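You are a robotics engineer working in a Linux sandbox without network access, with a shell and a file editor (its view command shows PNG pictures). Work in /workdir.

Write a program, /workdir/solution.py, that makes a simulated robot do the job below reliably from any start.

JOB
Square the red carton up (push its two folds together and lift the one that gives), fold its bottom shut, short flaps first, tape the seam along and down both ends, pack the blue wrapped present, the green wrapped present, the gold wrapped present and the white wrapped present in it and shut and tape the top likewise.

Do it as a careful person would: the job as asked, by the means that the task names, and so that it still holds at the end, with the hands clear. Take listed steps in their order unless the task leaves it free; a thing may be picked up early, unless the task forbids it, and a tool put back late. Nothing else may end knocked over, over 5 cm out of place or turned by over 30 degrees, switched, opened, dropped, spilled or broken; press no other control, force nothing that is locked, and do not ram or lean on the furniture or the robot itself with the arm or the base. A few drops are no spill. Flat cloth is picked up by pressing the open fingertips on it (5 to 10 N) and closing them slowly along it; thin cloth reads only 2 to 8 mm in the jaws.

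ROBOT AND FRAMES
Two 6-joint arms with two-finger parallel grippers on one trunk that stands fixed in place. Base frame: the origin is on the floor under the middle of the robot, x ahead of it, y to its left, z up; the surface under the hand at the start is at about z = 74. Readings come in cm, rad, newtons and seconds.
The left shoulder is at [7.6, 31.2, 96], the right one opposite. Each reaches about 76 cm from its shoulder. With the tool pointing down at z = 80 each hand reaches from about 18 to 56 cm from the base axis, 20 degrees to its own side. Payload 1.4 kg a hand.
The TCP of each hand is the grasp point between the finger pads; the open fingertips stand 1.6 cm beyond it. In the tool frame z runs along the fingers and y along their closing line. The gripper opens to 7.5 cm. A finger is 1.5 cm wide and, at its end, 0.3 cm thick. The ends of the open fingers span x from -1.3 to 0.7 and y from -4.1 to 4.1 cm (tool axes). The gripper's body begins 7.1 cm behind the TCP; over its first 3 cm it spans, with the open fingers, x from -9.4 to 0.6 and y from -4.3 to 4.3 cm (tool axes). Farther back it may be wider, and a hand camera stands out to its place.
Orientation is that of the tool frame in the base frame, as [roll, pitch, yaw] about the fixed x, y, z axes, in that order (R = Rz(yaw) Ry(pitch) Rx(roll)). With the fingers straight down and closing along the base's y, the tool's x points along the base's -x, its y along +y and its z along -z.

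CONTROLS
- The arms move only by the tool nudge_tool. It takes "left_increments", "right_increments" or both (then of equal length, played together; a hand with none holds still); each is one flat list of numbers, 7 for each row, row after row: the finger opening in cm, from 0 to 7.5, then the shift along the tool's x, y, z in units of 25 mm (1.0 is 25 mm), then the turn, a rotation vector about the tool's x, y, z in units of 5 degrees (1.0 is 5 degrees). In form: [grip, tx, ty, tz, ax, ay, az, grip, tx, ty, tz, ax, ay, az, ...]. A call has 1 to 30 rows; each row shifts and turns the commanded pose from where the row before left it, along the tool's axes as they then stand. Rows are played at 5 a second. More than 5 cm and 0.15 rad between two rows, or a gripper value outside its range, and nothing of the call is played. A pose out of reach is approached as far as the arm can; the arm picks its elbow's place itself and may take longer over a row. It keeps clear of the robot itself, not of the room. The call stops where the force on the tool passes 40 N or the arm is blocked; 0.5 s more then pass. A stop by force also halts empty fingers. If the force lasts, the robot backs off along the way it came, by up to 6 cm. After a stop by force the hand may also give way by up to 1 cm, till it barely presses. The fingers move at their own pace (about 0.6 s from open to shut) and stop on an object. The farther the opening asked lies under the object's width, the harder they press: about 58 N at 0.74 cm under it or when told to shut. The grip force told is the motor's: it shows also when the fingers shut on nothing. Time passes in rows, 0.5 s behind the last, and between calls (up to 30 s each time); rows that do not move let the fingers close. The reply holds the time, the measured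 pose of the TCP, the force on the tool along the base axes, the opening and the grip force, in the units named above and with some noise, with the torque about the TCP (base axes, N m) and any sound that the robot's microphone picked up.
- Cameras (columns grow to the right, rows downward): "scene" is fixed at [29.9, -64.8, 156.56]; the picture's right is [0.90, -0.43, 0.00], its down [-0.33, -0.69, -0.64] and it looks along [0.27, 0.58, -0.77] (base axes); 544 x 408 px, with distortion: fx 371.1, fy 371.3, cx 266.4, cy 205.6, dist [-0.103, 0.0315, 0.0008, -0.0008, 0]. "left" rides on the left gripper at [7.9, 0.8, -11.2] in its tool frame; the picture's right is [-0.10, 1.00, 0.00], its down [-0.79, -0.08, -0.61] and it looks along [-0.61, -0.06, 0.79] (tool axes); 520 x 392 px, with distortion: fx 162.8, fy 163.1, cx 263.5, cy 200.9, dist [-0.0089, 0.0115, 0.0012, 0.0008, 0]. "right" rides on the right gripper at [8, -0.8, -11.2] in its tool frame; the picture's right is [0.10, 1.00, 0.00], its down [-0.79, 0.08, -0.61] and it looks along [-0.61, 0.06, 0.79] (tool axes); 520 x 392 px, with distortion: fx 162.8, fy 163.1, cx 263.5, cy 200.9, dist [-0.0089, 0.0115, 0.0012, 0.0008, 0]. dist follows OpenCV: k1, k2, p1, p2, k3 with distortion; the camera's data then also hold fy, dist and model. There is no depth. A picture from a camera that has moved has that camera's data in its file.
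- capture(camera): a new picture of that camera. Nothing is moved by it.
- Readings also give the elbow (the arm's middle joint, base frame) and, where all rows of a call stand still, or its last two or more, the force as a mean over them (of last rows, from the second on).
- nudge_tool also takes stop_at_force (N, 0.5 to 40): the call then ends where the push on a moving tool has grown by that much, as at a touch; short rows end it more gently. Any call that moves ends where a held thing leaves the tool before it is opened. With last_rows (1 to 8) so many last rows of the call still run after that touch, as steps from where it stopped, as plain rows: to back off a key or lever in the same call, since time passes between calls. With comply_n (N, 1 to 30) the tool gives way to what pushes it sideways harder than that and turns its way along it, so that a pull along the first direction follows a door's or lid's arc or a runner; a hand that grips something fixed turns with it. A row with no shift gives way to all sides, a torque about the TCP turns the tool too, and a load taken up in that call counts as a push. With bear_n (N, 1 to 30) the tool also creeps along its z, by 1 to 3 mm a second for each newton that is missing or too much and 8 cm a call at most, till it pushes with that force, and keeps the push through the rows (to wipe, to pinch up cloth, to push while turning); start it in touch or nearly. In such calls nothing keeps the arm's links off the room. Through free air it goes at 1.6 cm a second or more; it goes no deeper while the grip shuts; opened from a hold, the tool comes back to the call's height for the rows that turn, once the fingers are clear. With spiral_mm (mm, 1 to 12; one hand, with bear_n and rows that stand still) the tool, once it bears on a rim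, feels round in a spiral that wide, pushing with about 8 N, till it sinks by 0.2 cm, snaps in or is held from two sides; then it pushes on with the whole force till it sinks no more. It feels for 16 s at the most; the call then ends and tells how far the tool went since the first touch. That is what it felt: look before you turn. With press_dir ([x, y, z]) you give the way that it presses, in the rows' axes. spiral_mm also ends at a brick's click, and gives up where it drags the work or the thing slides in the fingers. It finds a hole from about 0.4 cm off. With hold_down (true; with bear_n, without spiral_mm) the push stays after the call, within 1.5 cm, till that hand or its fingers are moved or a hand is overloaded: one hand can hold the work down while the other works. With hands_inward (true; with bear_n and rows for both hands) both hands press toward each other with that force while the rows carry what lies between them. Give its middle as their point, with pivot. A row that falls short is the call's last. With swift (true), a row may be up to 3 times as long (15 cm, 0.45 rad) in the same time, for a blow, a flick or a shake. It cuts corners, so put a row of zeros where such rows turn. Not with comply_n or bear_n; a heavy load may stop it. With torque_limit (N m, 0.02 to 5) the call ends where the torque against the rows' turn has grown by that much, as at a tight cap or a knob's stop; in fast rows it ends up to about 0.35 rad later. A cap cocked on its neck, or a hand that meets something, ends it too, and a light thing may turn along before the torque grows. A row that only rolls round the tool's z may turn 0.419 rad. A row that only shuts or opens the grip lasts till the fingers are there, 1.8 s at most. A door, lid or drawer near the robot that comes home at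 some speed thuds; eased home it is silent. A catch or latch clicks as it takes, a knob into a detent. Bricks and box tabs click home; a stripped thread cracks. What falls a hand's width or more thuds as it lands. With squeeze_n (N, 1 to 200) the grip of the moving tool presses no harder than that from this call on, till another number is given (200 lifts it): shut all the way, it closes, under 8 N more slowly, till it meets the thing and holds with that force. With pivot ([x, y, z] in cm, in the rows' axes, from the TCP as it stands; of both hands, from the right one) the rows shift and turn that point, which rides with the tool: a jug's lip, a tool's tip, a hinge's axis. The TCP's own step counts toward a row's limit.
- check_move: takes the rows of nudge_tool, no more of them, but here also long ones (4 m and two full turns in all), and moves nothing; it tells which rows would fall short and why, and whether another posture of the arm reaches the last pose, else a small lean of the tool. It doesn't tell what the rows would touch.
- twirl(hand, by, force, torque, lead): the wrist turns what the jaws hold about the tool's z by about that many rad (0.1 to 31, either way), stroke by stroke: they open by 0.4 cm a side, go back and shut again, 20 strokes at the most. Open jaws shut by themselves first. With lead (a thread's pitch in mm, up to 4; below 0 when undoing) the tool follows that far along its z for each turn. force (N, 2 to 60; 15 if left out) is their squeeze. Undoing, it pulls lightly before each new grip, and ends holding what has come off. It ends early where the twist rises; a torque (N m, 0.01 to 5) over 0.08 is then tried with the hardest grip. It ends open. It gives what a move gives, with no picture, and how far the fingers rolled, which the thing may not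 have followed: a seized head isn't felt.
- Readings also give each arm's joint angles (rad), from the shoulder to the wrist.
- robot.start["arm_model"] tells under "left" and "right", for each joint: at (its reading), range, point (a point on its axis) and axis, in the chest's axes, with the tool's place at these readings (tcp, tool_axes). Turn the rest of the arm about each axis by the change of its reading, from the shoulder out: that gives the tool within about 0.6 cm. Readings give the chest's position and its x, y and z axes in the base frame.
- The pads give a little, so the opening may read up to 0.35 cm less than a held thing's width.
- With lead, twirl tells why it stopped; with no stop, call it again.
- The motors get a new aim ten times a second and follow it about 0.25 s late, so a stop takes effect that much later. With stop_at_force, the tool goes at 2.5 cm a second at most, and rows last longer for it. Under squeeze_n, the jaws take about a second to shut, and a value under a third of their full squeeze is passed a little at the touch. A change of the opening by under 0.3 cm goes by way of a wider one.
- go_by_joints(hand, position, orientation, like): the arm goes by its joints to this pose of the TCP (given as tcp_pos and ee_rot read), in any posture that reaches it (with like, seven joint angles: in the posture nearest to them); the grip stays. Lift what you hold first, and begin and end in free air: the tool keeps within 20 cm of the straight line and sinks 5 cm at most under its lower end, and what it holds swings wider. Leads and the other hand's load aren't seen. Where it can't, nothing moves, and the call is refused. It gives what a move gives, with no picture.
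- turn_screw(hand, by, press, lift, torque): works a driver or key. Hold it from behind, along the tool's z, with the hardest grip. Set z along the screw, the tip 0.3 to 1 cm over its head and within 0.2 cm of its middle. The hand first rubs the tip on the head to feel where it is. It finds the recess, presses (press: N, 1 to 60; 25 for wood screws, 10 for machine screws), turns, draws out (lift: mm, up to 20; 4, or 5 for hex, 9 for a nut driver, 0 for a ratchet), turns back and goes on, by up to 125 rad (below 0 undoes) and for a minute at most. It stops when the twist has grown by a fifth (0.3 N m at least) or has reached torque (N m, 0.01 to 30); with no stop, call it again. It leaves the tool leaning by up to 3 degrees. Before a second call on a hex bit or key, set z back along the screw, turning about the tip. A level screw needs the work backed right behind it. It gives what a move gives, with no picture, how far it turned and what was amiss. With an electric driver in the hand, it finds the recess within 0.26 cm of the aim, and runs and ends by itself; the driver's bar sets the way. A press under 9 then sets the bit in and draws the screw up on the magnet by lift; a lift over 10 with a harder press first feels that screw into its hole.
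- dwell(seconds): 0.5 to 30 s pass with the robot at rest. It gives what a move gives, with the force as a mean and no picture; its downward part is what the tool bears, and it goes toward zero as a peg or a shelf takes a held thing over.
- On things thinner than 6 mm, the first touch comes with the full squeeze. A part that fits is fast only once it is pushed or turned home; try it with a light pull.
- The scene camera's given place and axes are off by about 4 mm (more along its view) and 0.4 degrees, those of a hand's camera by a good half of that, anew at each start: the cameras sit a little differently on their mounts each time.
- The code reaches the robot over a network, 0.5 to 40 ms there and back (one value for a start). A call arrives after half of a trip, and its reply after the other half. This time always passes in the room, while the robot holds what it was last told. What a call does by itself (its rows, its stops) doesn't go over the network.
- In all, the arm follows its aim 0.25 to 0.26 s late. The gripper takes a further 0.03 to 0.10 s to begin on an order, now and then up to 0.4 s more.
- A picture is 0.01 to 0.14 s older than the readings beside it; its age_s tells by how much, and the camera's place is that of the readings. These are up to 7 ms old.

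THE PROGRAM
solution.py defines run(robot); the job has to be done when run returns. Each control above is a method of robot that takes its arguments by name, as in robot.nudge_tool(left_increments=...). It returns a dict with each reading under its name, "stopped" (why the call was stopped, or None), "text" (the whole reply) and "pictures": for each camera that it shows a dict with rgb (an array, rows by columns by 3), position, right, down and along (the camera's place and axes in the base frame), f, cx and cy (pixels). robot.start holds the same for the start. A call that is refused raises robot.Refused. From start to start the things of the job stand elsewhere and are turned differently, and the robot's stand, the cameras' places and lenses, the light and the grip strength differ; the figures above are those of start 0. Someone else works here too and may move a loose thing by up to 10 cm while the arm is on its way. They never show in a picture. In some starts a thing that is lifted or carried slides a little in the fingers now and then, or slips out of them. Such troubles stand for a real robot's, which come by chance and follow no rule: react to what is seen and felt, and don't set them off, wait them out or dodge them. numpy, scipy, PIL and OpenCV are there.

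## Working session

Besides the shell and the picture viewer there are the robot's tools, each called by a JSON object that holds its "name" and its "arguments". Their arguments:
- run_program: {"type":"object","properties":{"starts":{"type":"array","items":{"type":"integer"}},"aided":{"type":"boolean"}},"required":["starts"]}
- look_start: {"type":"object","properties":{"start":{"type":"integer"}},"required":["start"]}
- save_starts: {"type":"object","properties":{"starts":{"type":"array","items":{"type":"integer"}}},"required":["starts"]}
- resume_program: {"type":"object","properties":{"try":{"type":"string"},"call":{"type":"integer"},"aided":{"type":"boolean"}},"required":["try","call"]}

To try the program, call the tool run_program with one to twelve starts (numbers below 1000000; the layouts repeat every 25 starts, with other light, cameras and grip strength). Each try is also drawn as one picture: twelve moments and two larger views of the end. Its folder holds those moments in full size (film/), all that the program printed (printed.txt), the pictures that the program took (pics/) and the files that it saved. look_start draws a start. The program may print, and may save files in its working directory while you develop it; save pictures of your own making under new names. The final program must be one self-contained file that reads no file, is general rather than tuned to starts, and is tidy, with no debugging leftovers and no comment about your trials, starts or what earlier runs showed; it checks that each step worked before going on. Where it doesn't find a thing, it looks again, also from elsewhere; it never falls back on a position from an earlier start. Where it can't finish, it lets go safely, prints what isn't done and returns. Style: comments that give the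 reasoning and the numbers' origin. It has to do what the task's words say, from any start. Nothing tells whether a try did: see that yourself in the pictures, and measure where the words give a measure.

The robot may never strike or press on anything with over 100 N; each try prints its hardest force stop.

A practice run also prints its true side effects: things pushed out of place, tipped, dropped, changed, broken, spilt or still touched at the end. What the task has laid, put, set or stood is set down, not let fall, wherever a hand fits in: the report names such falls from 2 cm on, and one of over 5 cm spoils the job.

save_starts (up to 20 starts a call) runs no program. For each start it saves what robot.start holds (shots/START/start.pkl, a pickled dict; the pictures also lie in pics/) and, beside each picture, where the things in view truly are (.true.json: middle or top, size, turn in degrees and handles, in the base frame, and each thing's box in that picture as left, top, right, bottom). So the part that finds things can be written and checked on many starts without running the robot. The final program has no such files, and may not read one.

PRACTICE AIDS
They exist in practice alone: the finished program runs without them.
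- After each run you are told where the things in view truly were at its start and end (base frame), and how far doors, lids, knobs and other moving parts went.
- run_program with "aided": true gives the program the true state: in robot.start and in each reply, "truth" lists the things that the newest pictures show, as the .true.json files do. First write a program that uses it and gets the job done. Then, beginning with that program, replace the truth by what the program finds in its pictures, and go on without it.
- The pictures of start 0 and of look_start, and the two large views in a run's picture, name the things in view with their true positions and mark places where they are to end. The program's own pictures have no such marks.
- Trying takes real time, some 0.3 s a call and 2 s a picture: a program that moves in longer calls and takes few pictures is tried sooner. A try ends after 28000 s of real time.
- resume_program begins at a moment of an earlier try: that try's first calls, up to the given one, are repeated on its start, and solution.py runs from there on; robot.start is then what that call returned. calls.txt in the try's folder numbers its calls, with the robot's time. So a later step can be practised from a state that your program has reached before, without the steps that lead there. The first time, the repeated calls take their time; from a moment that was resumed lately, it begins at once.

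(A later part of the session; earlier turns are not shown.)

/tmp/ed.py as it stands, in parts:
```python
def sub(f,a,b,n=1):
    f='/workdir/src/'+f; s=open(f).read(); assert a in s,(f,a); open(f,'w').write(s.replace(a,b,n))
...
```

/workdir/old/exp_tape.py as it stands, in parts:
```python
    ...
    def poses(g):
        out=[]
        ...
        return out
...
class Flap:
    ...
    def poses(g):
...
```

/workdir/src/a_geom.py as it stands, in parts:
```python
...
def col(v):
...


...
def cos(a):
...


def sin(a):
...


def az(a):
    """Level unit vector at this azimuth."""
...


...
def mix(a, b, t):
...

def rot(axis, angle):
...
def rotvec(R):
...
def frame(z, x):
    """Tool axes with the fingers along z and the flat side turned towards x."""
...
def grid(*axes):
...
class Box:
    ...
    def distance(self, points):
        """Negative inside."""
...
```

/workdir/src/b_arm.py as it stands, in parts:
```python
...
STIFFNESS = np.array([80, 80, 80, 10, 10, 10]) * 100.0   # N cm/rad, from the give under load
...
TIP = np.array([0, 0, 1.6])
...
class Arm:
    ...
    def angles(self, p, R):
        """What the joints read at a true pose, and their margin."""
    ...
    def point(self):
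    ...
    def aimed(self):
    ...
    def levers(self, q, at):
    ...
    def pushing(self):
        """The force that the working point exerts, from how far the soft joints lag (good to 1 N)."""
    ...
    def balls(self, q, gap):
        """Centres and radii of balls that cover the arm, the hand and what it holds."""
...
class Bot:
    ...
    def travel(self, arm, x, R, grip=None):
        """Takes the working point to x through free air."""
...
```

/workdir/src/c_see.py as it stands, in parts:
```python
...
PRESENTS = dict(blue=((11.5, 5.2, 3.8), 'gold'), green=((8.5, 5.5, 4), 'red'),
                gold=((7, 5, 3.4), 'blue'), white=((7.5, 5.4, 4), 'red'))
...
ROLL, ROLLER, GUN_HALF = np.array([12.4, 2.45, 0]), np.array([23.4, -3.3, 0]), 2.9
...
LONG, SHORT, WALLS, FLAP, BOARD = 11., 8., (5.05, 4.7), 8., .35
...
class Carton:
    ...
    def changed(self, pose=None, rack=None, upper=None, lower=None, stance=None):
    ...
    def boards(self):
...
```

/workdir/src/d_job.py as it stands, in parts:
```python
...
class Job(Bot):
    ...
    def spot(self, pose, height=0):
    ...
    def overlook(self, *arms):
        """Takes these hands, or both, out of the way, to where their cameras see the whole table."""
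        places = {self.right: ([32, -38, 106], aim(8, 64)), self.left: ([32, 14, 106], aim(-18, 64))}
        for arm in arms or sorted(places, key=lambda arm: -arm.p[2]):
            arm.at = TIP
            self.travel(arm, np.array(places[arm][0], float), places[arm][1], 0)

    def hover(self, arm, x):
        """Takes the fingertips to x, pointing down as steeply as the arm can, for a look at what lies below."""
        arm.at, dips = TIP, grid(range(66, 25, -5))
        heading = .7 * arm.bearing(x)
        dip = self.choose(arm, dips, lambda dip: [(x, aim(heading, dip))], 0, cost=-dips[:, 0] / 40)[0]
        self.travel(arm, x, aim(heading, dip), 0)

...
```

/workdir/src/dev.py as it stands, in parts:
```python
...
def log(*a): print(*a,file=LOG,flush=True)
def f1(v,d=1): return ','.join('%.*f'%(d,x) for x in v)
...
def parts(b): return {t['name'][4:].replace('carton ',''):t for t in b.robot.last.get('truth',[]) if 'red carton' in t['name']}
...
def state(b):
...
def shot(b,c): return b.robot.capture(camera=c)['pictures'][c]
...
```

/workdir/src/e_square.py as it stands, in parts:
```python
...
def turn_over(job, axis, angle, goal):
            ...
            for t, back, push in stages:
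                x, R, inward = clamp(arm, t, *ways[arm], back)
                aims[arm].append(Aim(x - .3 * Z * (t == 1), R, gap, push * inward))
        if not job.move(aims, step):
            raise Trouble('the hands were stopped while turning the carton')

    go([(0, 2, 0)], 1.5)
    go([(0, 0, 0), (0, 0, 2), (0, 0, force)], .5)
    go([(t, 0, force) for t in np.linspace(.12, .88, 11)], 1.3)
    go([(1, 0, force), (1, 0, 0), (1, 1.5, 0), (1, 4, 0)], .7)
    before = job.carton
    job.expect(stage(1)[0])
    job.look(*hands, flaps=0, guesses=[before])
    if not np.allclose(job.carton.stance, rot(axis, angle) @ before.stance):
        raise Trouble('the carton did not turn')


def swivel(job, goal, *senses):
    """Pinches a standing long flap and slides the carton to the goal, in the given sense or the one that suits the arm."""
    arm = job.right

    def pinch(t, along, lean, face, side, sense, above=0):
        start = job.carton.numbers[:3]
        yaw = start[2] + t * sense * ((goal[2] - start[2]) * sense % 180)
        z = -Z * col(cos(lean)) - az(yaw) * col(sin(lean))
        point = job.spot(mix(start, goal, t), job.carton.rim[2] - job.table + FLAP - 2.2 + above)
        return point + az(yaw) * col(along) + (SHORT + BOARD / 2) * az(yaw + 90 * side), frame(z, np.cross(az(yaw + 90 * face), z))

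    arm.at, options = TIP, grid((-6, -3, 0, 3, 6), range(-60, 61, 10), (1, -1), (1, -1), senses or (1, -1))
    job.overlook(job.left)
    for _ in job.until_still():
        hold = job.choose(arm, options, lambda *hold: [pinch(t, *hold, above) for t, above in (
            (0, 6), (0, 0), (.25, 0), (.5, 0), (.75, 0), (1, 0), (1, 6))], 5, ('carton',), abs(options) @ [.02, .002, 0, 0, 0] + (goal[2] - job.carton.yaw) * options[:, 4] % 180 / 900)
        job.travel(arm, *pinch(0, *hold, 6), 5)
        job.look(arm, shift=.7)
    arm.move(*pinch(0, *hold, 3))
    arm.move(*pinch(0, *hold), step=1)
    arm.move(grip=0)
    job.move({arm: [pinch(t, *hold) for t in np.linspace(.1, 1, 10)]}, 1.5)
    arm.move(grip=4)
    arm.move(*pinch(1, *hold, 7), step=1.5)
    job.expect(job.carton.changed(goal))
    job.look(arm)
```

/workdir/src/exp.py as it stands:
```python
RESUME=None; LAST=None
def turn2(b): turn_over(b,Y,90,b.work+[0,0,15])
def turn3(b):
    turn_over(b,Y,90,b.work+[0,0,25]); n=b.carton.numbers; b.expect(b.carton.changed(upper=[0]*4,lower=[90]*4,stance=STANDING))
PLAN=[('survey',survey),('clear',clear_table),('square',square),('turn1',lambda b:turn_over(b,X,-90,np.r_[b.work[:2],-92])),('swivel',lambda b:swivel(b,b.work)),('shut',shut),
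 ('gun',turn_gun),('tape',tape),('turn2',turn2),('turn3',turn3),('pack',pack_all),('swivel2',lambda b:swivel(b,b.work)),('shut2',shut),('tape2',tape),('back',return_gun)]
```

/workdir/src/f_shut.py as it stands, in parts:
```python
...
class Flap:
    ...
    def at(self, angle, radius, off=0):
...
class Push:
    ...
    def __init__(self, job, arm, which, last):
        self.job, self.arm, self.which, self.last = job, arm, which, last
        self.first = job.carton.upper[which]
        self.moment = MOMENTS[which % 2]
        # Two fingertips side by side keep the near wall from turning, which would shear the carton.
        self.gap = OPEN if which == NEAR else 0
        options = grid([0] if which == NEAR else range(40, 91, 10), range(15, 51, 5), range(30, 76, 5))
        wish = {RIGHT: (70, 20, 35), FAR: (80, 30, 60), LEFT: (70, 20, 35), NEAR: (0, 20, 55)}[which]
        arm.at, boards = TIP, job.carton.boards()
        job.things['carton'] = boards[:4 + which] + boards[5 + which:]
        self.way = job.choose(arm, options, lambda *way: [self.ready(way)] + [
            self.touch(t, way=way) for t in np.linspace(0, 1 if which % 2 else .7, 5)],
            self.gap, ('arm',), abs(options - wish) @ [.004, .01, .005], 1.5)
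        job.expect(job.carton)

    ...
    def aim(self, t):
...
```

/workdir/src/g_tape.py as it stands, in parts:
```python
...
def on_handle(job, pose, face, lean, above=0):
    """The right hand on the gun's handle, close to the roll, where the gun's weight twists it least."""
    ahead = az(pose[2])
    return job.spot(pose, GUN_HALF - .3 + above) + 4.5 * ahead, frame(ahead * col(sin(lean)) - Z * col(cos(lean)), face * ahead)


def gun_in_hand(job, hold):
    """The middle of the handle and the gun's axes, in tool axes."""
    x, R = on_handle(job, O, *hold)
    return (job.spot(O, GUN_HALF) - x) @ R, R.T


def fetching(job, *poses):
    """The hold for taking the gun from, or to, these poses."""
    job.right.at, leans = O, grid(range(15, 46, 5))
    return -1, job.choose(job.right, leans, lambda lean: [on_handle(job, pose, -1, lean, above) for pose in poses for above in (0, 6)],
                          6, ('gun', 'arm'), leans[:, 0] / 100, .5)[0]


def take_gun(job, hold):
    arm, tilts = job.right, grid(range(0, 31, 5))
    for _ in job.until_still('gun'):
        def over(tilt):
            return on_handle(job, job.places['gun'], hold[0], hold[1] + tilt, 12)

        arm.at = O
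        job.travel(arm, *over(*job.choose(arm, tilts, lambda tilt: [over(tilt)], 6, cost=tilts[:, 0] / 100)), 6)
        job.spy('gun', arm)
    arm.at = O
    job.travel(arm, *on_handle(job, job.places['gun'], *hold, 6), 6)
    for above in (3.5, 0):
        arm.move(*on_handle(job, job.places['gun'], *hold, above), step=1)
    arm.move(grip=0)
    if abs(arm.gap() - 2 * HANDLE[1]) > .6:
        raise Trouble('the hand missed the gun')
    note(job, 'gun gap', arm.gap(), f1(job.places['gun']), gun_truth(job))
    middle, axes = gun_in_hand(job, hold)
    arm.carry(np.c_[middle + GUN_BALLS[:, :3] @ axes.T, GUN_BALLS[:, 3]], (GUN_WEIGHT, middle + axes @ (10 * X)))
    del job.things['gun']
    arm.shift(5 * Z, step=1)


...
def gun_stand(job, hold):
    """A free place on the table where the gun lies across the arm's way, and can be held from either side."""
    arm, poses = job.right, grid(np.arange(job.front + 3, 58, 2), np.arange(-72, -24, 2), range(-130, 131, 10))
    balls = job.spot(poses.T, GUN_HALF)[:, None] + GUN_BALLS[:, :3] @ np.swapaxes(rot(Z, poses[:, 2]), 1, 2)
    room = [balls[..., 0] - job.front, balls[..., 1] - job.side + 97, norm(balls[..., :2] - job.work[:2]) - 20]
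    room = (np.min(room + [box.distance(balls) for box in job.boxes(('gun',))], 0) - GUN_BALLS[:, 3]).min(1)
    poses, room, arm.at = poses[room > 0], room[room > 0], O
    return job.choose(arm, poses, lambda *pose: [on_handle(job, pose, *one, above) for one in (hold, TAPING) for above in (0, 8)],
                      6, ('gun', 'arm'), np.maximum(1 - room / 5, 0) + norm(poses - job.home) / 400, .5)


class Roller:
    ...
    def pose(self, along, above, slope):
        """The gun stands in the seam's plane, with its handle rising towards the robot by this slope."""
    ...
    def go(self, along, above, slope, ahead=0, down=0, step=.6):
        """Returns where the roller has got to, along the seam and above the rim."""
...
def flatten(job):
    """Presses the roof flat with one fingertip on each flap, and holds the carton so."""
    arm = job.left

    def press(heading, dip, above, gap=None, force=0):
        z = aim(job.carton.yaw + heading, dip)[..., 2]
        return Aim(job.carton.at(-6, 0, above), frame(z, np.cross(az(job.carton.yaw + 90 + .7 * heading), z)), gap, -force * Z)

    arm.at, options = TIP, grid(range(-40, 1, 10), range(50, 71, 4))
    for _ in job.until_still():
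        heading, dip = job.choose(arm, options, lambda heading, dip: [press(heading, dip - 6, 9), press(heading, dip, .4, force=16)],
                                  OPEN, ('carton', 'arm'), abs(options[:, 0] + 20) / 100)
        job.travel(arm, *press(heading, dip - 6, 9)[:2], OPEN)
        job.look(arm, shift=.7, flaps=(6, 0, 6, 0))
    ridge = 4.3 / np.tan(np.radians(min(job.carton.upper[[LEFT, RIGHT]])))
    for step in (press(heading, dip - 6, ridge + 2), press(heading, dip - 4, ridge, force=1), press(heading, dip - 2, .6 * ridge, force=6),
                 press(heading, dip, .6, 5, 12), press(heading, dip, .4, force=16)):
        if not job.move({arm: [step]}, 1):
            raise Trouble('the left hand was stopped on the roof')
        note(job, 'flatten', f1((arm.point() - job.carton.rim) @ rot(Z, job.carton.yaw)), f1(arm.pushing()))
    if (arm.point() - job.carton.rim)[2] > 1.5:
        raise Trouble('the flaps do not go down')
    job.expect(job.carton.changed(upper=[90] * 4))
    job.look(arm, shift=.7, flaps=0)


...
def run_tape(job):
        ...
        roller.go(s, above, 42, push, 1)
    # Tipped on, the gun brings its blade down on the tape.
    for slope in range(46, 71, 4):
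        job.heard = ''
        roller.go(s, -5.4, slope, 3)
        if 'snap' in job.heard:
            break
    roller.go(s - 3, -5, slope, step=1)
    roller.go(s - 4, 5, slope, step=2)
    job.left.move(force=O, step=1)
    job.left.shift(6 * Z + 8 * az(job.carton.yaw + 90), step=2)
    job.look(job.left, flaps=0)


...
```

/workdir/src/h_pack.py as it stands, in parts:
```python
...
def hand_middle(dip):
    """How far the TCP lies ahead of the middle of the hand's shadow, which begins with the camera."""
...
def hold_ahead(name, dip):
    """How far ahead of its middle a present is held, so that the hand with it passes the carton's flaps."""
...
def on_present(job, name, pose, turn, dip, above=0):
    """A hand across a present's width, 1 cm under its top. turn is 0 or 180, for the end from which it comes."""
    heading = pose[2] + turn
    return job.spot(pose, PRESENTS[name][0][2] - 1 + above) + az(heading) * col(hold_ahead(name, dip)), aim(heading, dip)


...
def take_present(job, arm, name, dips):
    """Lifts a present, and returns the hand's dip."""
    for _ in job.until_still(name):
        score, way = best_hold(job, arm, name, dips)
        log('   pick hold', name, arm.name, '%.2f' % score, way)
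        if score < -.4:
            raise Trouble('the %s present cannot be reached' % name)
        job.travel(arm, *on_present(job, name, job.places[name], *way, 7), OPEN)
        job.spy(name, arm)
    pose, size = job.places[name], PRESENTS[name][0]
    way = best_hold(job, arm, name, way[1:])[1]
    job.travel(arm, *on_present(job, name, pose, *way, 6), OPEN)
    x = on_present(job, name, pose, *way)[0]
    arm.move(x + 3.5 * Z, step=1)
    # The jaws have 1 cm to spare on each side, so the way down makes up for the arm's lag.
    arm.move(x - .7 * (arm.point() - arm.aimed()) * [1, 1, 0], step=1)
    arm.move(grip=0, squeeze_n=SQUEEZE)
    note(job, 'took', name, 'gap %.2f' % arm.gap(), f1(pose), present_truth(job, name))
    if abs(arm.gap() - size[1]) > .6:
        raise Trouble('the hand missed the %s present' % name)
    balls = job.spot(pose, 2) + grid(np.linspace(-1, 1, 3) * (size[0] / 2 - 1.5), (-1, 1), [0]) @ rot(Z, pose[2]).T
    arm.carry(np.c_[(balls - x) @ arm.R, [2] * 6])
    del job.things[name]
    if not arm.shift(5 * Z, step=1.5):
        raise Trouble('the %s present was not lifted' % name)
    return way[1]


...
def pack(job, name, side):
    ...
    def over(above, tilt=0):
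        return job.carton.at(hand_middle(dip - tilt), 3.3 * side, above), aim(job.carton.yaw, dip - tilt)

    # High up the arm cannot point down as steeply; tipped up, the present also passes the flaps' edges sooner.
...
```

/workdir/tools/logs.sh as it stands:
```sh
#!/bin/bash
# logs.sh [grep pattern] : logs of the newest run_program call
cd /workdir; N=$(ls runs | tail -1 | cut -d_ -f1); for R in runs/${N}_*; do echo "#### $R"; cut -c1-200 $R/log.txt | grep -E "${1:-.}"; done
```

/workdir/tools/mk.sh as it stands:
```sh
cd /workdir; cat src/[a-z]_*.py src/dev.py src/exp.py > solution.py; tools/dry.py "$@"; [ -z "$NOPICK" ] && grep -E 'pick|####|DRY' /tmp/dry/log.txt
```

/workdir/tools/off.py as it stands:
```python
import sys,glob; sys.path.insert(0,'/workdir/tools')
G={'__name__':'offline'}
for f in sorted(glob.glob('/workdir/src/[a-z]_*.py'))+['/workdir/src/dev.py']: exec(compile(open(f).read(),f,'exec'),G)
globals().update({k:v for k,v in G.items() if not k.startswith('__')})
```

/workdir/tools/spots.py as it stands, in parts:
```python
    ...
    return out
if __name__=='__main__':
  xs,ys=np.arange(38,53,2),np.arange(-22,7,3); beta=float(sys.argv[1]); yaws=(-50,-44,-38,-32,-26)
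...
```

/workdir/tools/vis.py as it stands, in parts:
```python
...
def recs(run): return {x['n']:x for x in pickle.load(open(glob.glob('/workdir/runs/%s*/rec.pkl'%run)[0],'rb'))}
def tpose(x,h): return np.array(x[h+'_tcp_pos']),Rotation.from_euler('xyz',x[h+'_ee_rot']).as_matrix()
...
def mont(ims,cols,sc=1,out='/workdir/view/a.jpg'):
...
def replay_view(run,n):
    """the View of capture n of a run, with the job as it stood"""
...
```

```bash
cd /workdir && cat > /tmp/q.py <<'E'
import sys; sys.path.insert(0,'/workdir/tools')
from vis import *
run,a,b=sys.argv[1],int(sys.argv[2]),int(sys.argv[3])
R=recs(run)
class B: pass
for n in range(a,b+1):
    if n not in R: continue
    x=R[n]; o=B(); o.robot=B(); o.robot.last=x
    s=[]
    for h in('left','right'):
        p,Q=tpose(x,h); s.append('%s %s g%.1f'%(h[0],f1(p+Q@TIP),x[h+'_finger_gap']))
    print(n,x['what'][:3],'t%.0f'%x['time_s'],*s,state(o))
E
cp /tmp/q.py tools/calls.py; python3 tools/calls.py 052_start107 93 114; python3 tools/calls.py 052_start101 119 154
```

```text
93 cap t150 l 35.2,-4.9,83.8 g0.0 r 29.0,-44.0,82.6 g0.8 T 33.9,-23.9,74.7/-99 r2 
94 nud t152 l 35.2,-4.7,77.3 g0.0 r 28.8,-43.7,76.6 g0.8 T 33.9,-23.9,74.7/-99 r2 
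95 nud t153 l 34.7,-4.1,75.1 g0.0 r 28.9,-44.0,75.1 g0.8 T 33.9,-23.9,74.7/-99 r2 
96 nud t154 l 34.4,-5.4,75.3 g0.0 r 29.1,-43.1,75.1 g0.8 T 33.9,-23.9,74.7/-99 r2 
97 nud t156 l 34.3,-5.6,75.3 g0.0 r 29.0,-42.2,75.3 g0.8 T 34.0,-23.4,74.7/-100 r2 
98 nud t158 l 34.3,-5.6,75.3 g0.0 r 29.0,-41.9,77.8 g0.8 T 34.0,-23.4,75.9/-100 r2 
99 nud t159 l 34.3,-5.6,75.3 g0.0 r 29.2,-41.4,80.9 g0.7 T 34.0,-23.1,77.4/-100 r4 
100 nud t160 l 34.3,-5.5,75.2 g0.0 r 29.4,-40.8,83.2 g0.7 T 34.1,-22.8,78.6/-99 r5 
101 nud t162 l 34.3,-5.4,75.2 g0.0 r 30.2,-39.2,86.3 g0.8 T 34.6,-21.9,80.2/-99 r24 
102 nud t164 l 34.3,-5.4,75.2 g0.0 r 30.2,-33.9,89.6 g0.8 T 34.6,-19.3,81.8/-100 r58 
103 nud t165 l 34.3,-5.4,75.2 g0.0 r 30.4,-31.1,91.0 g0.8 T 34.7,-18.0,82.6/-101 r68 
104 nud t166 l 34.3,-5.4,75.2 g0.0 r 30.9,-29.7,89.8 g3.0 T 35.0,-16.8,82.3/-100 r80 
105 nud t168 l 34.3,-5.4,75.2 g0.0 r 31.2,-26.4,89.9 g3.0 T 35.2,-15.1,82.4/-100 r93 
106 nud t170 l 35.9,5.1,90.5 g0.0 r 31.2,-26.4,89.9 g3.0 T 35.0,-15.0,82.3/-99 r92 
107 nud t174 l 36.2,5.4,90.5 g0.0 r 33.1,-14.4,87.2 g3.0 T 36.8,-6.9,81.1/-102 r122 
108 dwe t185 l 36.2,5.3,90.5 g0.0 r 33.1,-14.4,87.1 g3.0 T 36.8,-6.9,81.1/-102 r123 
109 nud t191 l 36.2,5.4,90.5 g0.0 r 28.9,-35.3,97.8 g3.0 T 35.4,-13.4,82.0/-102 r73 
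110 nud t193 l 36.2,5.3,90.5 g0.0 r 31.9,-37.7,105.9 g0.0 T 35.4,-13.4,82.0/-102 r73 
111 nud t195 l 32.6,12.8,106.9 g0.0 r 32.0,-37.6,105.9 g0.0 T 35.4,-13.4,82.0/-102 r73 
112 cap t195 l 32.6,12.8,106.9 g0.0 r 32.0,-37.6,105.9 g0.0 T 35.4,-13.4,82.0/-102 r73 
113 cap t195 l 32.6,12.8,106.9 g0.0 r 32.0,-37.6,105.9 g0.0 T 35.4,-13.4,82.0/-102 r73 
114 cap t195 l 32.6,12.8,106.9 g0.0 r 32.0,-37.6,105.9 g0.0 T 35.4,-13.4,82.0/-102 r73 
119 cap t192 l 39.3,-3.5,82.2 g0.0 r 33.7,-44.1,82.7 g0.8 T 37.2,-24.0,74.7/-101 r2 
120 nud t194 l 39.1,-3.5,75.9 g0.0 r 33.5,-44.3,76.3 g0.8 T 37.2,-24.0,74.7/-101 r2 
121 nud t196 l 38.7,-3.1,74.0 g0.0 r 33.5,-44.5,74.7 g0.8 T 37.2,-24.0,74.7/-101 r2 
122 nud t197 l 38.5,-4.6,74.2 g0.0 r 33.8,-43.7,74.7 g0.8 T 37.2,-24.0,74.7/-101 r2 
123 nud t199 l 38.4,-4.8,74.2 g0.0 r 33.7,-43.3,74.7 g0.8 T 37.2,-23.9,74.7/-101 r2 
124 nud t201 l 38.4,-4.8,74.2 g0.0 r 33.8,-43.1,77.0 g0.8 T 37.2,-23.8,75.8/-100 r2 
125 nud t202 l 38.4,-4.9,74.2 g0.0 r 34.3,-42.5,80.2 g0.7 T 37.5,-23.6,77.3/-100 r8 
126 nud t203 l 38.4,-4.7,74.1 g0.0 r 34.7,-42.0,82.6 g0.7 T 37.6,-23.2,78.5/-99 r9 
127 nud t205 l 38.5,-4.5,74.1 g0.0 r 35.8,-40.9,85.8 g0.7 T 38.2,-22.6,80.1/-98 r10 
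128 nud t206 l 38.5,-4.4,74.0 g0.0 r 35.7,-35.1,88.8 g0.8 T 38.1,-19.6,81.7/-100 r57 
129 nud t208 l 38.5,-4.4,74.0 g0.0 r 36.1,-32.2,90.2 g0.8 T 38.3,-18.2,82.3/-100 r69 
130 nud t209 l 38.5,-4.4,74.0 g0.0 r 36.5,-30.7,89.3 g3.0 T 38.6,-17.0,82.3/-99 r81 
131 nud t211 l 38.5,-4.4,74.0 g0.0 r 37.1,-27.0,89.6 g3.0 T 39.0,-15.2,82.4/-99 r94 
132 nud t213 l 40.2,5.2,89.4 g0.0 r 37.1,-27.0,89.6 g3.0 T 38.9,-15.2,82.3/-99 r94 
133 nud t217 l 40.3,5.3,89.4 g0.0 r 39.2,-16.4,85.3 g3.0 T 39.8,-9.9,80.0/-99 r135 
134 dwe t227 l 40.3,5.3,89.4 g0.0 r 39.2,-16.4,85.3 g3.0 T 39.8,-9.8,80.0/-99 r135 
135 nud t234 l 40.3,5.3,89.5 g0.0 r 34.0,-36.3,97.0 g3.0 T 38.8,-15.1,82.3/-99 r92 
136 nud t236 l 40.3,5.3,89.5 g0.0 r 31.9,-37.7,106.1 g0.0 T 38.8,-15.1,82.3/-99 r92 
137 nud t238 l 31.8,13.9,105.5 g0.0 r 31.9,-37.6,106.2 g0.0 T 38.8,-15.1,82.3/-99 r92 
138 cap t238 l 31.8,13.9,105.5 g0.0 r 31.9,-37.6,106.2 g0.0 T 38.8,-15.1,82.3/-99 r92 
139 cap t238 l 31.8,13.9,105.5 g0.0 r 31.9,-37.6,106.2 g0.0 T 38.8,-15.1,82.3/-99 r92 
140 cap t238 l 31.8,13.9,105.5 g0.0 r 31.9,-37.6,106.2 g0.0 T 38.8,-15.1,82.3/-99 r92 
141 nud t246 l 41.9,0.6,86.3 g6.0 r 31.9,-37.6,106.2 g0.0 T 38.8,-15.1,82.3/-99 r92 
142 nud t246 l 41.7,0.5,81.1 g6.0 r 31.9,-37.6,106.2 g0.0 T 38.8,-15.1,82.3/-99 r92 
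143 nud t250 l 41.8,0.5,81.1 g6.0 r 36.7,-30.3,82.6 g6.0 T 38.8,-15.1,82.3/-99 r92 
144 cap t250 l 41.8,0.5,81.1 g6.0 r 36.7,-30.3,82.6 g6.0 T 38.8,-15.1,82.3/-99 r92 
145 cap t250 l 41.8,0.5,81.1 g6.0 r 36.7,-30.3,82.6 g6.0 T 38.8,-15.1,82.3/-99 r92 
146 cap t250 l 41.8,0.5,81.1 g6.0 r 36.7,-30.3,82.6 g6.0 T 38.8,-15.1,82.3/-99 r92 
147 nud t252 l 42.3,-2.0,81.7 g6.0 r 37.2,-29.0,82.3 g6.0 T 38.8,-15.1,82.3/-99 r92 
148 nud t254 l 41.9,-4.0,81.9 g6.0 r 37.8,-27.1,82.4 g6.0 T 39.1,-15.1,82.4/-99 r90 
149 nud t261 l 41.3,-2.7,90.1 g6.0 r 41.1,-23.6,89.8 g6.0 T 45.2,-13.1,88.6/-67 r58 
150 nud t262 l 41.4,-3.0,90.0 g6.0 r 41.2,-23.1,89.9 g6.0 T 46.0,-13.1,88.2/-62 r55 
151 nud t266 l 42.0,2.6,86.7 g6.0 r 41.4,-28.7,86.7 g6.0 T 46.6,-12.9,87.1/-63 r65 
152 cap t266 l 42.0,2.6,86.7 g6.0 r 41.4,-28.7,86.7 g6.0 T 46.6,-12.9,87.1/-63 r65 
153 cap t266 l 42.0,2.6,86.7 g6.0 r 41.4,-28.7,86.7 g6.0 T 46.6,-12.9,87.1/-63 r65 
154 cap t266 l 42.0,2.6,86.7 g6.0 r 41.4,-28.7,86.7 g6.0 T 46.6,-12.9,87.1/-63 r65 
```

```bash
cd /workdir && grep -h -B1 -A3 'pick turn_over' runs/051_*/log.txt | cut -c1-170; grep -h 'pick turn_over' runs/0[345]*/log.txt | sort | uniq -c | sort -rn | head -30; cat tools/ed.py; ls runs | tail -20; du -sh runs
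```

```text
== turn1 73 t129
   pick turn_over left 0.71 [30. 45. 15.  1.]
   pick turn_over right 0.65 [20. 35. 45. -1.]
79 see 36.4,-11.6,82.3/-91 r92 f0,0,0,0 q0.77 l -0.1,-0.2,1.3,-2.2,-2.3,0.4 r 0.1,0.1,-0.5,-2.2,-2.0,0.1 T 35.6,-11.2,82.3/-91 r92  
87 see 42.7,-9.6,87.0/-97 r93 f0,0,0,0 q0.66 l 0.1,-0.2,-0.1,-0.1,-2.8,-0.3 r -0.2,0.0,-0.5,-0.8,-2.3,2.0 T 41.9,-9.4,87.1/-97 r93  4s
== swivel 87 t159
--
== turn1 53 t88
   pick turn_over left 0.99 [30. 45. 15.  1.]
   pick turn_over right 0.78 [20. 35. 45. -1.]
58 see 46.8,-15.0,82.3/-99 r93 f0,0,0,0 q0.65 l -0.8,0.0,-0.7,0.1,1.4,-3.0 r -0.6,-0.2,-0.4,-0.7,-1.0,0.5 T 47.5,-14.1,82.3/-99 r92  
66 see 42.7,-10.0,87.0/-96 r91 f0,0,0,0 q0.72 l 0.0,0.2,0.3,-3.4,1.2,0.7 r -0.5,-0.2,-0.1,1.1,-0.9,1.3 T 43.5,-9.3,87.1/-96 r91  
== swivel 66 t124
      1    pick turn_over right 0.89 [20. 35. 45. -1.]
      1    pick turn_over right 0.78 [20. 35. 45. -1.]
      1    pick turn_over right 0.65 [20. 35. 45. -1.]
      1    pick turn_over right 0.29 [20. 25. 45. -1.]
      1    pick turn_over left 1.00 [30. 35. 25.  1.]
      1    pick turn_over left 0.99 [30. 45. 25.  1.]
      1    pick turn_over left 0.99 [30. 45. 15.  1.]
      1    pick turn_over left 0.71 [30. 45. 15.  1.]
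def sub(f,a,b,n=1):
    f='/workdir/src/'+f; s=open(f).read(); assert a in s,(f,a); open(f,'w').write(s.replace(a,b,n))
def cut(f,a,b,new):
    f='/workdir/src/'+f; s=open(f).read(); i=s.index(a); j=s.index(b,i) if b else len(s); open(f,'w').write(s[:i]+new+s[j:])
043_start106
043_start107
043_start108
043_start109
043_start110
043_start111
044_start112
044_start113
044_start114
045_start112
045_start113
046_start113
047_start113
048_start113
049_start113
050_start113
051_start112
051_start113
052_start101
052_start107
489M	runs
```

```bash
cd /workdir && cat > /tmp/t1.py <<'E'
import sys; sys.path.insert(0,'/workdir/tools')
from vis import *
j,v=replay_view('052_start101',146)
def mk(job,axis,angle,goal):
    half = (LONG if axis is X else SHORT) + BOARD
    def stage(t):
        u = np.clip((t - .12) / .76, 0, 1)
        now = job.carton.numbers[:3]
        return job.carton.changed(mix(now, goal, u), stance=rot(axis, angle * u) @ job.carton.stance), u, min(2, 17 * t, 17 - 17 * t)
    def clamp(arm, t, bearing, first, last, face, back=0):
        carton, u, lift = stage(t)
        leftwards = rot(Z, carton.yaw) @ axis
        leftwards = leftwards * np.sign(leftwards[1])
        swing = bearing + angle * u * (rot(Z, carton.yaw) @ axis @ leftwards)
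        lean, slope = rot(leftwards, swing) @ np.cross(leftwards, Z), mix(first, last, u)
        z = -arm.side * leftwards * col(cos(slope)) + lean * col(sin(slope))
        return carton.centre + lift * Z + arm.side * leftwards * (half + .3 + back), frame(z, lean * col(face)), -arm.side * leftwards
    return stage,clamp
if __name__=='__main__':
  stage,clamp=mk(j,X,-90,np.array([41.5,-13,-92]))
  for arm,way in ((j.right,(20,25,45,-1)),(j.left,(30,35,25,1))):
    for t in np.linspace(0,1,9):
        x,R,inw=clamp(arm,t,*way); q,m=arm.angles(x-R@TIP,R); lead=arm.levers(q,TIP)@(8*inw)/STIFFNESS
        c,r=arm.balls(q,6); cart=stage(t); B=cart[0].boards(); d=np.array([b.distance(c-cart[2]*Z)-r for b in B]).min(0)
        print(arm.name,'%.2f'%t,f1(q,2),'m%.2f'%m,'lead',f1(lead,2),'tips',f1(d[:4]),'body %.1f #%d'%(d[4:].min(),4+d[4:].argmin()),'table %.1f'%(c[:,2]-r-74).min(),'dy',f1(R[:,1],2))
E
python3 /tmp/t1.py
```

```text
right 0.00 -0.51,0.76,2.42,-0.49,0.17,0.83 m0.13 lead 0.03,0.00,0.01,0.02,-0.02,-0.00 tips 0.3,-0.0,1.6,1.2 body 3.7 #5 table 2.3 dy 0.34,-0.06,0.94
right 0.12 -0.51,0.66,2.43,-0.39,0.17,0.83 m0.14 lead 0.03,0.00,0.01,0.02,-0.02,-0.00 tips 0.3,-0.0,1.6,1.2 body 3.7 #5 table 4.4 dy 0.35,-0.06,0.94
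right 0.25 -0.48,0.48,2.37,0.03,0.30,0.89 m0.26 lead 0.03,0.00,0.01,0.03,-0.03,-0.00 tips 0.3,-0.1,1.6,1.1 body 3.6 #5 table 7.7 dy 0.57,-0.08,0.82
right 0.38 -0.45,0.38,2.26,0.38,0.43,0.97 m0.39 lead 0.03,0.00,0.01,0.03,-0.04,-0.00 tips 0.3,-0.1,1.6,1.1 body 3.5 #5 table 10.8 dy 0.76,-0.09,0.64
right 0.50 -0.41,0.37,2.10,0.69,0.56,1.07 m0.52 lead 0.03,0.00,0.01,0.03,-0.05,-0.00 tips 0.3,-0.1,1.5,1.0 body 3.3 #5 table 13.4 dy 0.90,-0.09,0.42
right 0.62 -0.37,0.44,1.92,0.96,0.68,1.16 m0.57 lead 0.03,0.00,0.01,0.03,-0.06,-0.00 tips 0.3,-0.2,1.5,1.0 body 3.2 #5 table 15.3 dy 0.98,-0.08,0.18
right 0.75 -0.32,0.57,1.72,1.21,0.79,1.26 m0.33 lead 0.03,0.00,0.01,0.03,-0.07,-0.00 tips 0.3,-0.2,1.4,0.9 body 3.0 #18 table 15.3 dy 1.00,-0.06,-0.08
right 0.88 -0.28,0.75,1.48,1.44,0.89,1.34 m0.10 lead 0.04,0.00,0.01,0.03,-0.08,-0.00 tips 0.3,-0.2,1.4,0.8 body 2.3 #18 table 13.2 dy 0.94,-0.03,-0.33
right 1.00 -0.27,0.79,1.50,1.39,0.90,1.34 m0.15 lead 0.04,0.00,0.01,0.03,-0.08,-0.00 tips 0.3,-0.2,1.4,0.8 body 2.2 #18 table 11.1 dy 0.94,-0.03,-0.34
left 0.00 0.65,0.69,2.45,-1.19,1.07,-1.26 m0.34 lead 0.04,-0.01,-0.02,-0.04,-0.11,0.00 tips 0.4,0.6,1.0,1.2 body 1.1 #8 table 4.2 dy 0.49,-0.08,0.87
left 0.12 0.65,0.59,2.46,-1.09,1.07,-1.26 m0.44 lead 0.04,-0.01,-0.02,-0.04,-0.11,0.00 tips 0.4,0.6,1.0,1.2 body 1.1 #8 table 6.3 dy 0.50,-0.08,0.86
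left 0.25 0.60,0.37,2.34,-0.60,0.97,-1.14 m0.71 lead 0.04,-0.00,-0.02,-0.05,-0.10,0.00 tips 0.4,0.6,1.1,1.3 body 1.4 #8 table 10.0 dy 0.70,-0.10,0.70
left 0.38 0.55,0.31,2.15,-0.20,0.86,-1.03 m0.83 lead 0.04,-0.00,-0.01,-0.06,-0.09,0.00 tips 0.5,0.6,1.2,1.3 body 1.7 #6 table 12.9 dy 0.86,-0.11,0.50
left 0.50 0.51,0.36,1.94,0.12,0.74,-0.93 m0.71 lead 0.04,-0.00,-0.01,-0.06,-0.09,0.00 tips 0.5,0.6,1.2,1.3 body 1.9 #6 table 14.1 dy 0.96,-0.10,0.26
left 0.62 0.46,0.46,1.74,0.37,0.63,-0.84 m0.60 lead 0.04,-0.00,-0.01,-0.06,-0.08,0.00 tips 0.5,0.5,1.3,1.3 body 2.0 #6 table 14.2 dy 1.00,-0.08,0.00
left 0.75 0.42,0.60,1.57,0.57,0.52,-0.75 m0.48 lead 0.04,-0.00,-0.01,-0.05,-0.07,0.00 tips 0.4,0.5,1.3,1.3 body 2.2 #6 table 13.3 dy 0.97,-0.06,-0.25
left 0.88 0.38,0.75,1.42,0.71,0.41,-0.66 m0.38 lead 0.04,-0.00,-0.01,-0.05,-0.06,0.00 tips 0.4,0.4,1.3,1.3 body 2.3 #6 table 11.7 dy 0.87,-0.03,-0.49
left 1.00 0.38,0.79,1.45,0.65,0.41,-0.66 m0.37 lead 0.04,-0.00,-0.01,-0.05,-0.06,0.00 tips 0.4,0.4,1.3,1.3 body 2.3 #6 table 9.6 dy 0.87,-0.03,-0.50
```

```bash
cd /workdir && python3 - <<'E'
import sys; sys.path.insert(0,'/workdir/tools')
from ed import *
import re
# the working point is always the fingertips, except for the roller
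sub('d_job.py',"            arm.at = TIP\n            self.travel(arm, np.array(places","            self.travel(arm, np.array(places")
sub('d_job.py',"arm.at, dips = TIP, grid(range(66, 25, -5))","dips = grid(range(66, 25, -5))")
sub('e_square.py',"            arm.at = TIP\n","",9)
sub('e_square.py',"arm.at, options = TIP, grid((-6","options = grid((-6")
sub('f_shut.py',"arm.at, boards = TIP, job.carton.boards()","boards = job.carton.boards()")
sub('g_tape.py',"""    return job.spot(pose, GUN_HALF - .3 + above) + 4.5 * ahead, frame(ahead * col(sin(lean)) - Z * col(cos(lean)), face * ahead)
""","""    R = frame(ahead * col(sin(lean)) - Z * col(cos(lean)), face * ahead)
    return job.spot(pose, GUN_HALF - .3 + above) + 4.5 * ahead + R @ TIP, R
""")
sub('g_tape.py',"return (job.spot(O, GUN_HALF) - x) @ R, R.T","return (job.spot(O, GUN_HALF) - x) @ R + TIP, R.T")
sub('g_tape.py',"job.right.at, leans = O, grid(range(15, 46, 5))","leans = grid(range(15, 46, 5))")
sub('g_tape.py',"        arm.at = O\n","")
sub('g_tape.py',"    arm.at = O\n","",2)
sub('g_tape.py',"poses, room, arm.at = poses[room > 0], room[room > 0], O","poses, room = poses[room > 0], room[room > 0]")
sub('g_tape.py',"arm.at, options = TIP, grid(range(-40, 1, 10)","options = grid(range(-40, 1, 10)")
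sub('g_tape.py',"    roller.go(s - 4, 5, slope, step=2)\n","    roller.go(s - 4, 5, slope, step=2)\n    job.right.at = TIP\n")
sub('h_pack.py',"""    return job.spot(pose, PRESENTS[name][0][2] - 1 + above) + az(heading) * col(hold_ahead(name, dip)), aim(heading, dip)
""","""    R = aim(heading, dip)
    return job.spot(pose, PRESENTS[name][0][2] - 1 + above) + az(heading) * col(hold_ahead(name, dip)) + R @ TIP, R
""")
sub('h_pack.py',"    arm.at = O\n","")
sub('h_pack.py',"np.c_[(balls - x) @ arm.R, [2] * 6]","np.c_[(balls - x) @ arm.R + TIP, [2] * 6]")
sub('h_pack.py',"        return job.carton.at(hand_middle(dip - tilt), 3.3 * side, above), aim(job.carton.yaw, dip - tilt)\n",
"        R = aim(job.carton.yaw, dip - tilt)\n        return job.carton.at(hand_middle(dip - tilt), 3.3 * side, above) + R @ TIP, R\n")
E
grep -n '\.at\b *[,=]' src/*.py | grep -v carton; python3 - <<'E'
import sys; sys.path.insert(0,'/workdir/tools')
from vis import *
R=recs('052_start101')
for n in (148,149):
  for t in R[n]['truth']:
    if 'carton' in t['name']: print(n,{k:v for k,v in t.items() if k in('name','centre','yaw','now','tilt')})
E
```

```text
src/b_arm.py:74:        self.at = TIP                     # the working point, in tool axes
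src/b_arm.py:221:                    steps[arm].append((mix(x0, x, t) - R @ arm.at, R, grip, mix(force0, force, t)))
src/b_arm.py:274:        goal = inverse(arm.side, x - R @ arm.at, R)[0]
src/b_arm.py:275:        if arm.angles(x - R @ arm.at, R)[1] < -.08:
src/g_tape.py:81:        self.arm.at = middle + self.axes @ ROLLER
src/g_tape.py:188:    job.right.at = TIP
148 {'name': 'red carton', 'centre': [39.1, -15.1, 74.2], 'yaw': -99.0, 'tilt': 0}
148 {'name': 'red carton right wall', 'centre': [37.4, -26.2, 82.4], 'now': 89.5}
148 {'name': 'red carton left wall', 'centre': [40.8, -4.1, 82.4], 'now': 89.6}
148 {'name': 'red carton right bottom flap', 'centre': [28.8, -24.9, 82.4], 'now': -0.0}
148 {'name': 'red carton left bottom flap', 'centre': [32.2, -2.8, 82.4], 'now': 0.3}
148 {'name': 'red carton right top flap', 'centre': [46.1, -27.6, 82.4], 'now': -0.1}
148 {'name': 'red carton left top flap', 'centre': [49.4, -5.5, 82.4], 'now': 0.0}
148 {'name': 'red carton back wall', 'centre': [39.1, -15.2, 90.6], 'now': 90.5}
148 {'name': 'red carton back bottom flap', 'centre': [30.1, -13.8, 90.5], 'now': 0.0}
148 {'name': 'red carton back top flap', 'centre': [48.1, -16.6, 90.5], 'now': 0.4}
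148 {'name': 'red carton front bottom flap', 'centre': [30.1, -13.7, 74.2], 'now': 0.0}
148 {'name': 'red carton front top flap', 'centre': [48.1, -16.5, 74.2], 'now': 0.3}
149 {'name': 'red carton', 'centre': [37.2, -12.0, 88.6], 'yaw': -67.0, 'tilt': 85}
149 {'name': 'red carton inside', 'yaw': -67.0}
149 {'name': 'red carton left wall', 'centre': [40.9, -2.9, 90.3], 'now': 58.2}
149 {'name': 'red carton left bottom flap', 'centre': [40.7, -4.5, 98.9], 'now': 0.3}
149 {'name': 'red carton left top flap', 'centre': [41.2, -1.4, 81.7], 'now': 0.0}
149 {'name': 'red carton right bottom flap', 'centre': [49.3, -24.8, 95.5], 'now': -0.0}
149 {'name': 'red carton right wall', 'centre': [49.6, -23.3, 86.9], 'now': 58.2}
149 {'name': 'red carton front bottom flap', 'centre': [36.9, -13.6, 97.6], 'now': 0.0}
149 {'name': 'red carton front top flap', 'centre': [37.4, -10.4, 79.6], 'now': 0.3}
149 {'name': 'red carton right top flap', 'centre': [49.8, -21.7, 78.3], 'now': -0.1}
149 {'name': 'red carton back wall', 'centre': [53.3, -14.2, 88.6], 'now': 121.8}
149 {'name': 'red carton back bottom flap', 'centre': [53.1, -15.8, 97.6], 'now': 0.0}
```

```bash
cd /workdir && cp src/e_square.py /tmp/e_keep.py && python3 - <<'E'
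import sys; sys.path.insert(0,'/workdir/tools')
from ed import *
sub('e_square.py',"    go([(t, 0, force) for t in np.linspace(.12, .88, 11)], 1.3)\n","""    for t in np.linspace(.12, .88, 11):
        go([(t, 0, force)], 1.3)
        T=parts(job); log('t%.2f'%t,*['%s e %s F %s w %s rot %s'%(a.name[0],f1(a.point()-a.aimed()),f1(a.pushing(),0),f1(T[a.name+' wall']['centre']-a.point()) if a.name+' wall' in T else '',f1(rotvec(a.pose()[1]@a.R.T),0)) for a in hands],state(job))
        if .3<t<.6: shot(job,'scene')
""")
sub('exp.py',"RESUME=None; LAST=None","RESUME=('052_start101','turn1'); LAST='turn1'")
E
tools/mk.sh
```

```text
resume at call 140
dry ok sim 30 cpu 1.2
   pick turn_over left 1.00 [30. 35. 25.  1.]
DRY why [m0.12 table/ball9 2.3] [m0.13 table/ball9 2.3] [m0.13 table/ball9 4.3] [m0.31 stand/ball22 6.2] [m0.52 stand/ball22 6.5] [m0.42 stand/ball22 6.2] [m0.09 stand/ball22 6.0] [m0.15 stand/ball22 6.1] [m0.07 stand/ball22 5.8]
   pick turn_over right 0.29 [20. 25. 45. -1.]
```

{"name": "resume_program", "arguments": {"try": "052_start101", "call": 140, "aided": true}}

```text
start 101: the program ran to its end; ended at 275 s after 28 calls; force stops 0; side effects: none; picture: runs/053_start101/film.png
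truly, at the start (base frame, cm): red carton middle [49.6, -23.3, 74.2], turned -78.0 degrees; wrapped present middle [36.0, 3.9, 75.9], turned -14.0 degrees; red carton inside top [45.2, -24.3, 82.3], turned -78.0 degrees; wrapped present middle [36.9, 16.5, 76.0], turned -100.0 degrees; wrapped present middle [53.6, 11.4, 75.7], turned 150.0 degrees; wrapped present middle [49.3, 0.7, 76.0], turned 114.0 degrees; red carton left bottom flap middle [40.4, -22.2, 74.8], turned to 0.0 degrees (shut 90.0, open 0.0); red carton front bottom flap middle [40.7, -25.2, 74.2], turned to 0.0 degrees (shut 90.0, open 0.0); red carton left wall middle [49.0, -20.4, 74.8], turned to 2.0 degrees (shut 90.0, open 0.0); red carton back bottom flap middle [44.0, -40.9, 75.1], turned to 0.0 degrees (shut 90.0, open 0.0); red carton left top flap middle [57.5, -18.6, 74.8], turned to 0.0 degrees (shut 90.0, open 0.0); red carton back wall middle [52.9, -39.0, 75.1], turned to 178.0 degrees (shut 90.0, open 0.0); red carton front top flap middle [58.5, -21.5, 74.2], turned to 0.0 degrees (shut 90.0, open 0.0); kettle switch middle [63.8, 51.3, 85.8], turned to 0.0 degrees (shut 0.0, open 14.0); red carton back top flap middle [61.8, -37.1, 75.1], turned to 0.0 degrees (shut 90.0, open 0.0)
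truly, at the end (base frame, cm): red carton middle [38.3, -13.3, 87.1], turned -62.0 degrees; wrapped present middle [34.2, 6.4, 75.9], turned 15.0 degrees; wrapped present middle [36.9, 16.5, 76.0], turned -100.0 degrees; wrapped present middle [53.6, 11.4, 75.7], turned 150.0 degrees; wrapped present middle [44.9, 14.6, 76.0], turned -118.0 degrees; red carton left wall middle [41.3, -3.0, 87.1], turned to 63.9 degrees (shut 90.0, open 0.0); red carton left bottom flap middle [41.3, -3.1, 95.9], turned to 0.3 degrees (shut 90.0, open 0.0); red carton left top flap middle [41.3, -3.0, 78.4], turned to 0.0 degrees (shut 90.0, open 0.0); red carton right wall middle [51.6, -22.9, 87.1], turned to 63.9 degrees (shut 90.0, open 0.0); red carton right bottom flap middle [51.5, -22.9, 95.9], turned to -0.0 degrees (shut 90.0, open 0.0); red carton right top flap middle [51.5, -22.9, 78.4], turned to -0.1 degrees (shut 90.0, open 0.0); red carton front bottom flap middle [38.3, -13.3, 96.3], turned to 0.0 degrees (shut 90.0, open 0.0); red carton front top flap middle [38.3, -13.3, 78.0], turned to 0.3 degrees (shut 90.0, open 0.0); red carton back wall middle [54.6, -12.6, 87.1], turned to 116.1 degrees (shut 90.0, open 0.0); red carton back bottom flap middle [54.6, -12.6, 96.3], turned to 0.0 degrees (shut 90.0, open 0.0); red carton back top flap middle [54.5, -12.7, 78.0], turned to 0.6 degrees (shut 90.0, open 0.0)
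truly, parts that move: red carton left bottom flap turns from 90 (shut) to 0 (open) degrees: 0 at the start, 0 to 0.5 on the way, 0.3 at the end; red carton front bottom flap turns from 90 (shut) to 0 (open) degrees: 0 at the start, -0.1 to 0.1 on the way, 0 at the end; red carton left wall turns from 90 (shut) to 0 (open) degrees: 2 at the start, 2 to 135 on the way, 63.9 at the end; red carton back bottom flap turns from 90 (shut) to 0 (open) degrees: 0 at the start, 0 to 0 on the way, 0 at the end; red carton left top flap turns from 90 (shut) to 0 (open) degrees: 0 at the start, 0 to 0 on the way, 0 at the end; red carton back wall turns from 90 (shut) to 0 (open) degrees: 178 at the start, 45 to 178 on the way, 116.1 at the end; red carton front top flap turns from 90 (shut) to 0 (open) degrees: 0 at the start, 0 to 0.3 on the way, 0.3 at the end; kettle switch turns from 0 (shut) to 14 (open) degrees: 0 at the start, 0 to 0 on the way, 0 at the end
```

```bash
cd /workdir && tools/logs.sh; python3 - <<'E'
import sys; sys.path.insert(0,'/workdir/tools')
from vis import *
fs=sorted(glob.glob('runs/053*/pics/*scene.png'))[-5:-1]
mont([cv2.imread(f)[20:260,150:450] for f in fs],2,1.6)
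E
```

```text
#### runs/053_start101
== turn1 140 t238
   pick turn_over left 1.00 [30. 35. 25.  1.]
   pick turn_over right 0.29 [20. 25. 45. -1.]
146 see 39.4,-15.4,82.3/-100 r93 f0,0,0,0 q0.82 l -0.4,0.1,0.7,-0.4,-2.9,-1.4 r -0.2,0.1,-0.4,-1.3,-3.3,0.5 T 38.8,-15.1,82.3/-99 r92  
t0.12 l e -0.0,-0.0,-0.5 F -3,-5,2 w -0.7,-0.1,-0.3 rot 0,1,-0 r e 0.0,0.1,-0.2 F -4,6,-1 w -0.2,0.7,0.1 rot 0,1,-0 T 39.0,-15.1,83.9/-99 r87 
t0.20 l e -0.4,0.1,-0.9 F -3,-6,1 w -0.7,-0.2,-0.2 rot 1,1,0 r e -0.1,0.1,-0.1 F -4,6,-1 w -0.2,0.7,0.2 rot 1,1,-0 T 38.8,-14.7,85.8/-97 r85 
t0.27 l e -0.5,0.1,-1.1 F -4,-4,3 w -0.8,-0.2,-0.0 rot 1,1,-0 r e -0.1,0.1,-0.1 F -3,6,-0 w -0.3,0.7,0.2 rot 1,1,-1 T 39.0,-14.6,87.4/-96 r85 
t0.35 l e -0.4,0.1,-1.3 F -3,-3,4 w -0.9,-0.1,0.1 rot 1,1,-0 r e -0.2,0.1,-0.1 F -1,7,0 w -0.2,0.6,0.2 rot 0,1,-0 T 39.1,-14.4,88.8/-95 r85 
t0.42 l e -0.4,-0.1,-0.8 F -2,-5,3 w -0.8,-0.2,0.2 rot 1,0,-0 r e -0.0,0.0,-0.2 F -1,7,1 w -0.2,0.6,0.3 rot 0,0,-0 T 39.5,-14.2,90.2/-95 r87 
t0.50 l e -0.3,-0.1,-0.4 F -1,-6,1 w -0.8,-0.2,0.4 rot -0,0,-1 r e 0.0,-0.0,-0.2 F -1,7,1 w -0.2,0.6,0.4 rot -0,-0,-0 T 39.8,-14.1,91.2/-94 r88 
t0.58 l e -0.3,-0.1,-0.3 F -1,-7,1 w -0.7,-0.2,0.5 rot 0,-0,-0 r e 0.1,0.0,-0.0 F -0,8,0 w -0.2,0.6,0.4 rot -0,-0,-0 T 40.0,-13.8,91.8/-93 r88 
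t0.65 l e -0.4,-0.2,-0.2 F -1,-7,1 w -0.7,-0.2,0.6 rot 0,-0,-1 r e -0.0,-0.0,-0.2 F -0,8,1 w -0.1,0.6,0.4 rot -1,-0,-0 T 40.2,-13.6,91.8/-92 r88 
t0.73 l e -0.3,-0.2,-0.2 F -1,-6,1 w -0.5,-0.1,0.7 rot 0,-1,-0 r e 0.1,-0.0,-0.2 F -1,8,1 w -0.1,0.5,0.5 rot -1,-1,-0 T 40.6,-13.4,91.4/-92 r88 
t0.80 l e -0.2,-0.2,-0.1 F -1,-7,1 w -0.5,-0.2,0.7 rot -0,-1,-1 r e 0.1,-0.0,-0.1 F -0,8,1 w 0.0,0.5,0.4 rot -1,-1,0 T 41.0,-13.2,90.7/-91 r88 
t0.88 l e -0.3,-1.3,0.9 F -1,-3,-0 w -0.4,-0.2,0.4 rot -3,-1,-2 r e -0.2,1.6,0.6 F -0,1,1 w 9.3,0.1,-2.8 rot 2,1,0 T 45.7,-12.8,88.6/-65 r57 
167 see 45.9,-12.0,87.0/-64 r83 f0,0,0,0 q0.38 l 0.3,0.2,-0.5,-1.0,-3.4,-0.8 r -1.1,0.5,0.2,1.6,-1.4,2.7 T 46.5,-12.9,87.1/-62 r64  4s
TROUBLE the carton is not as expected
```

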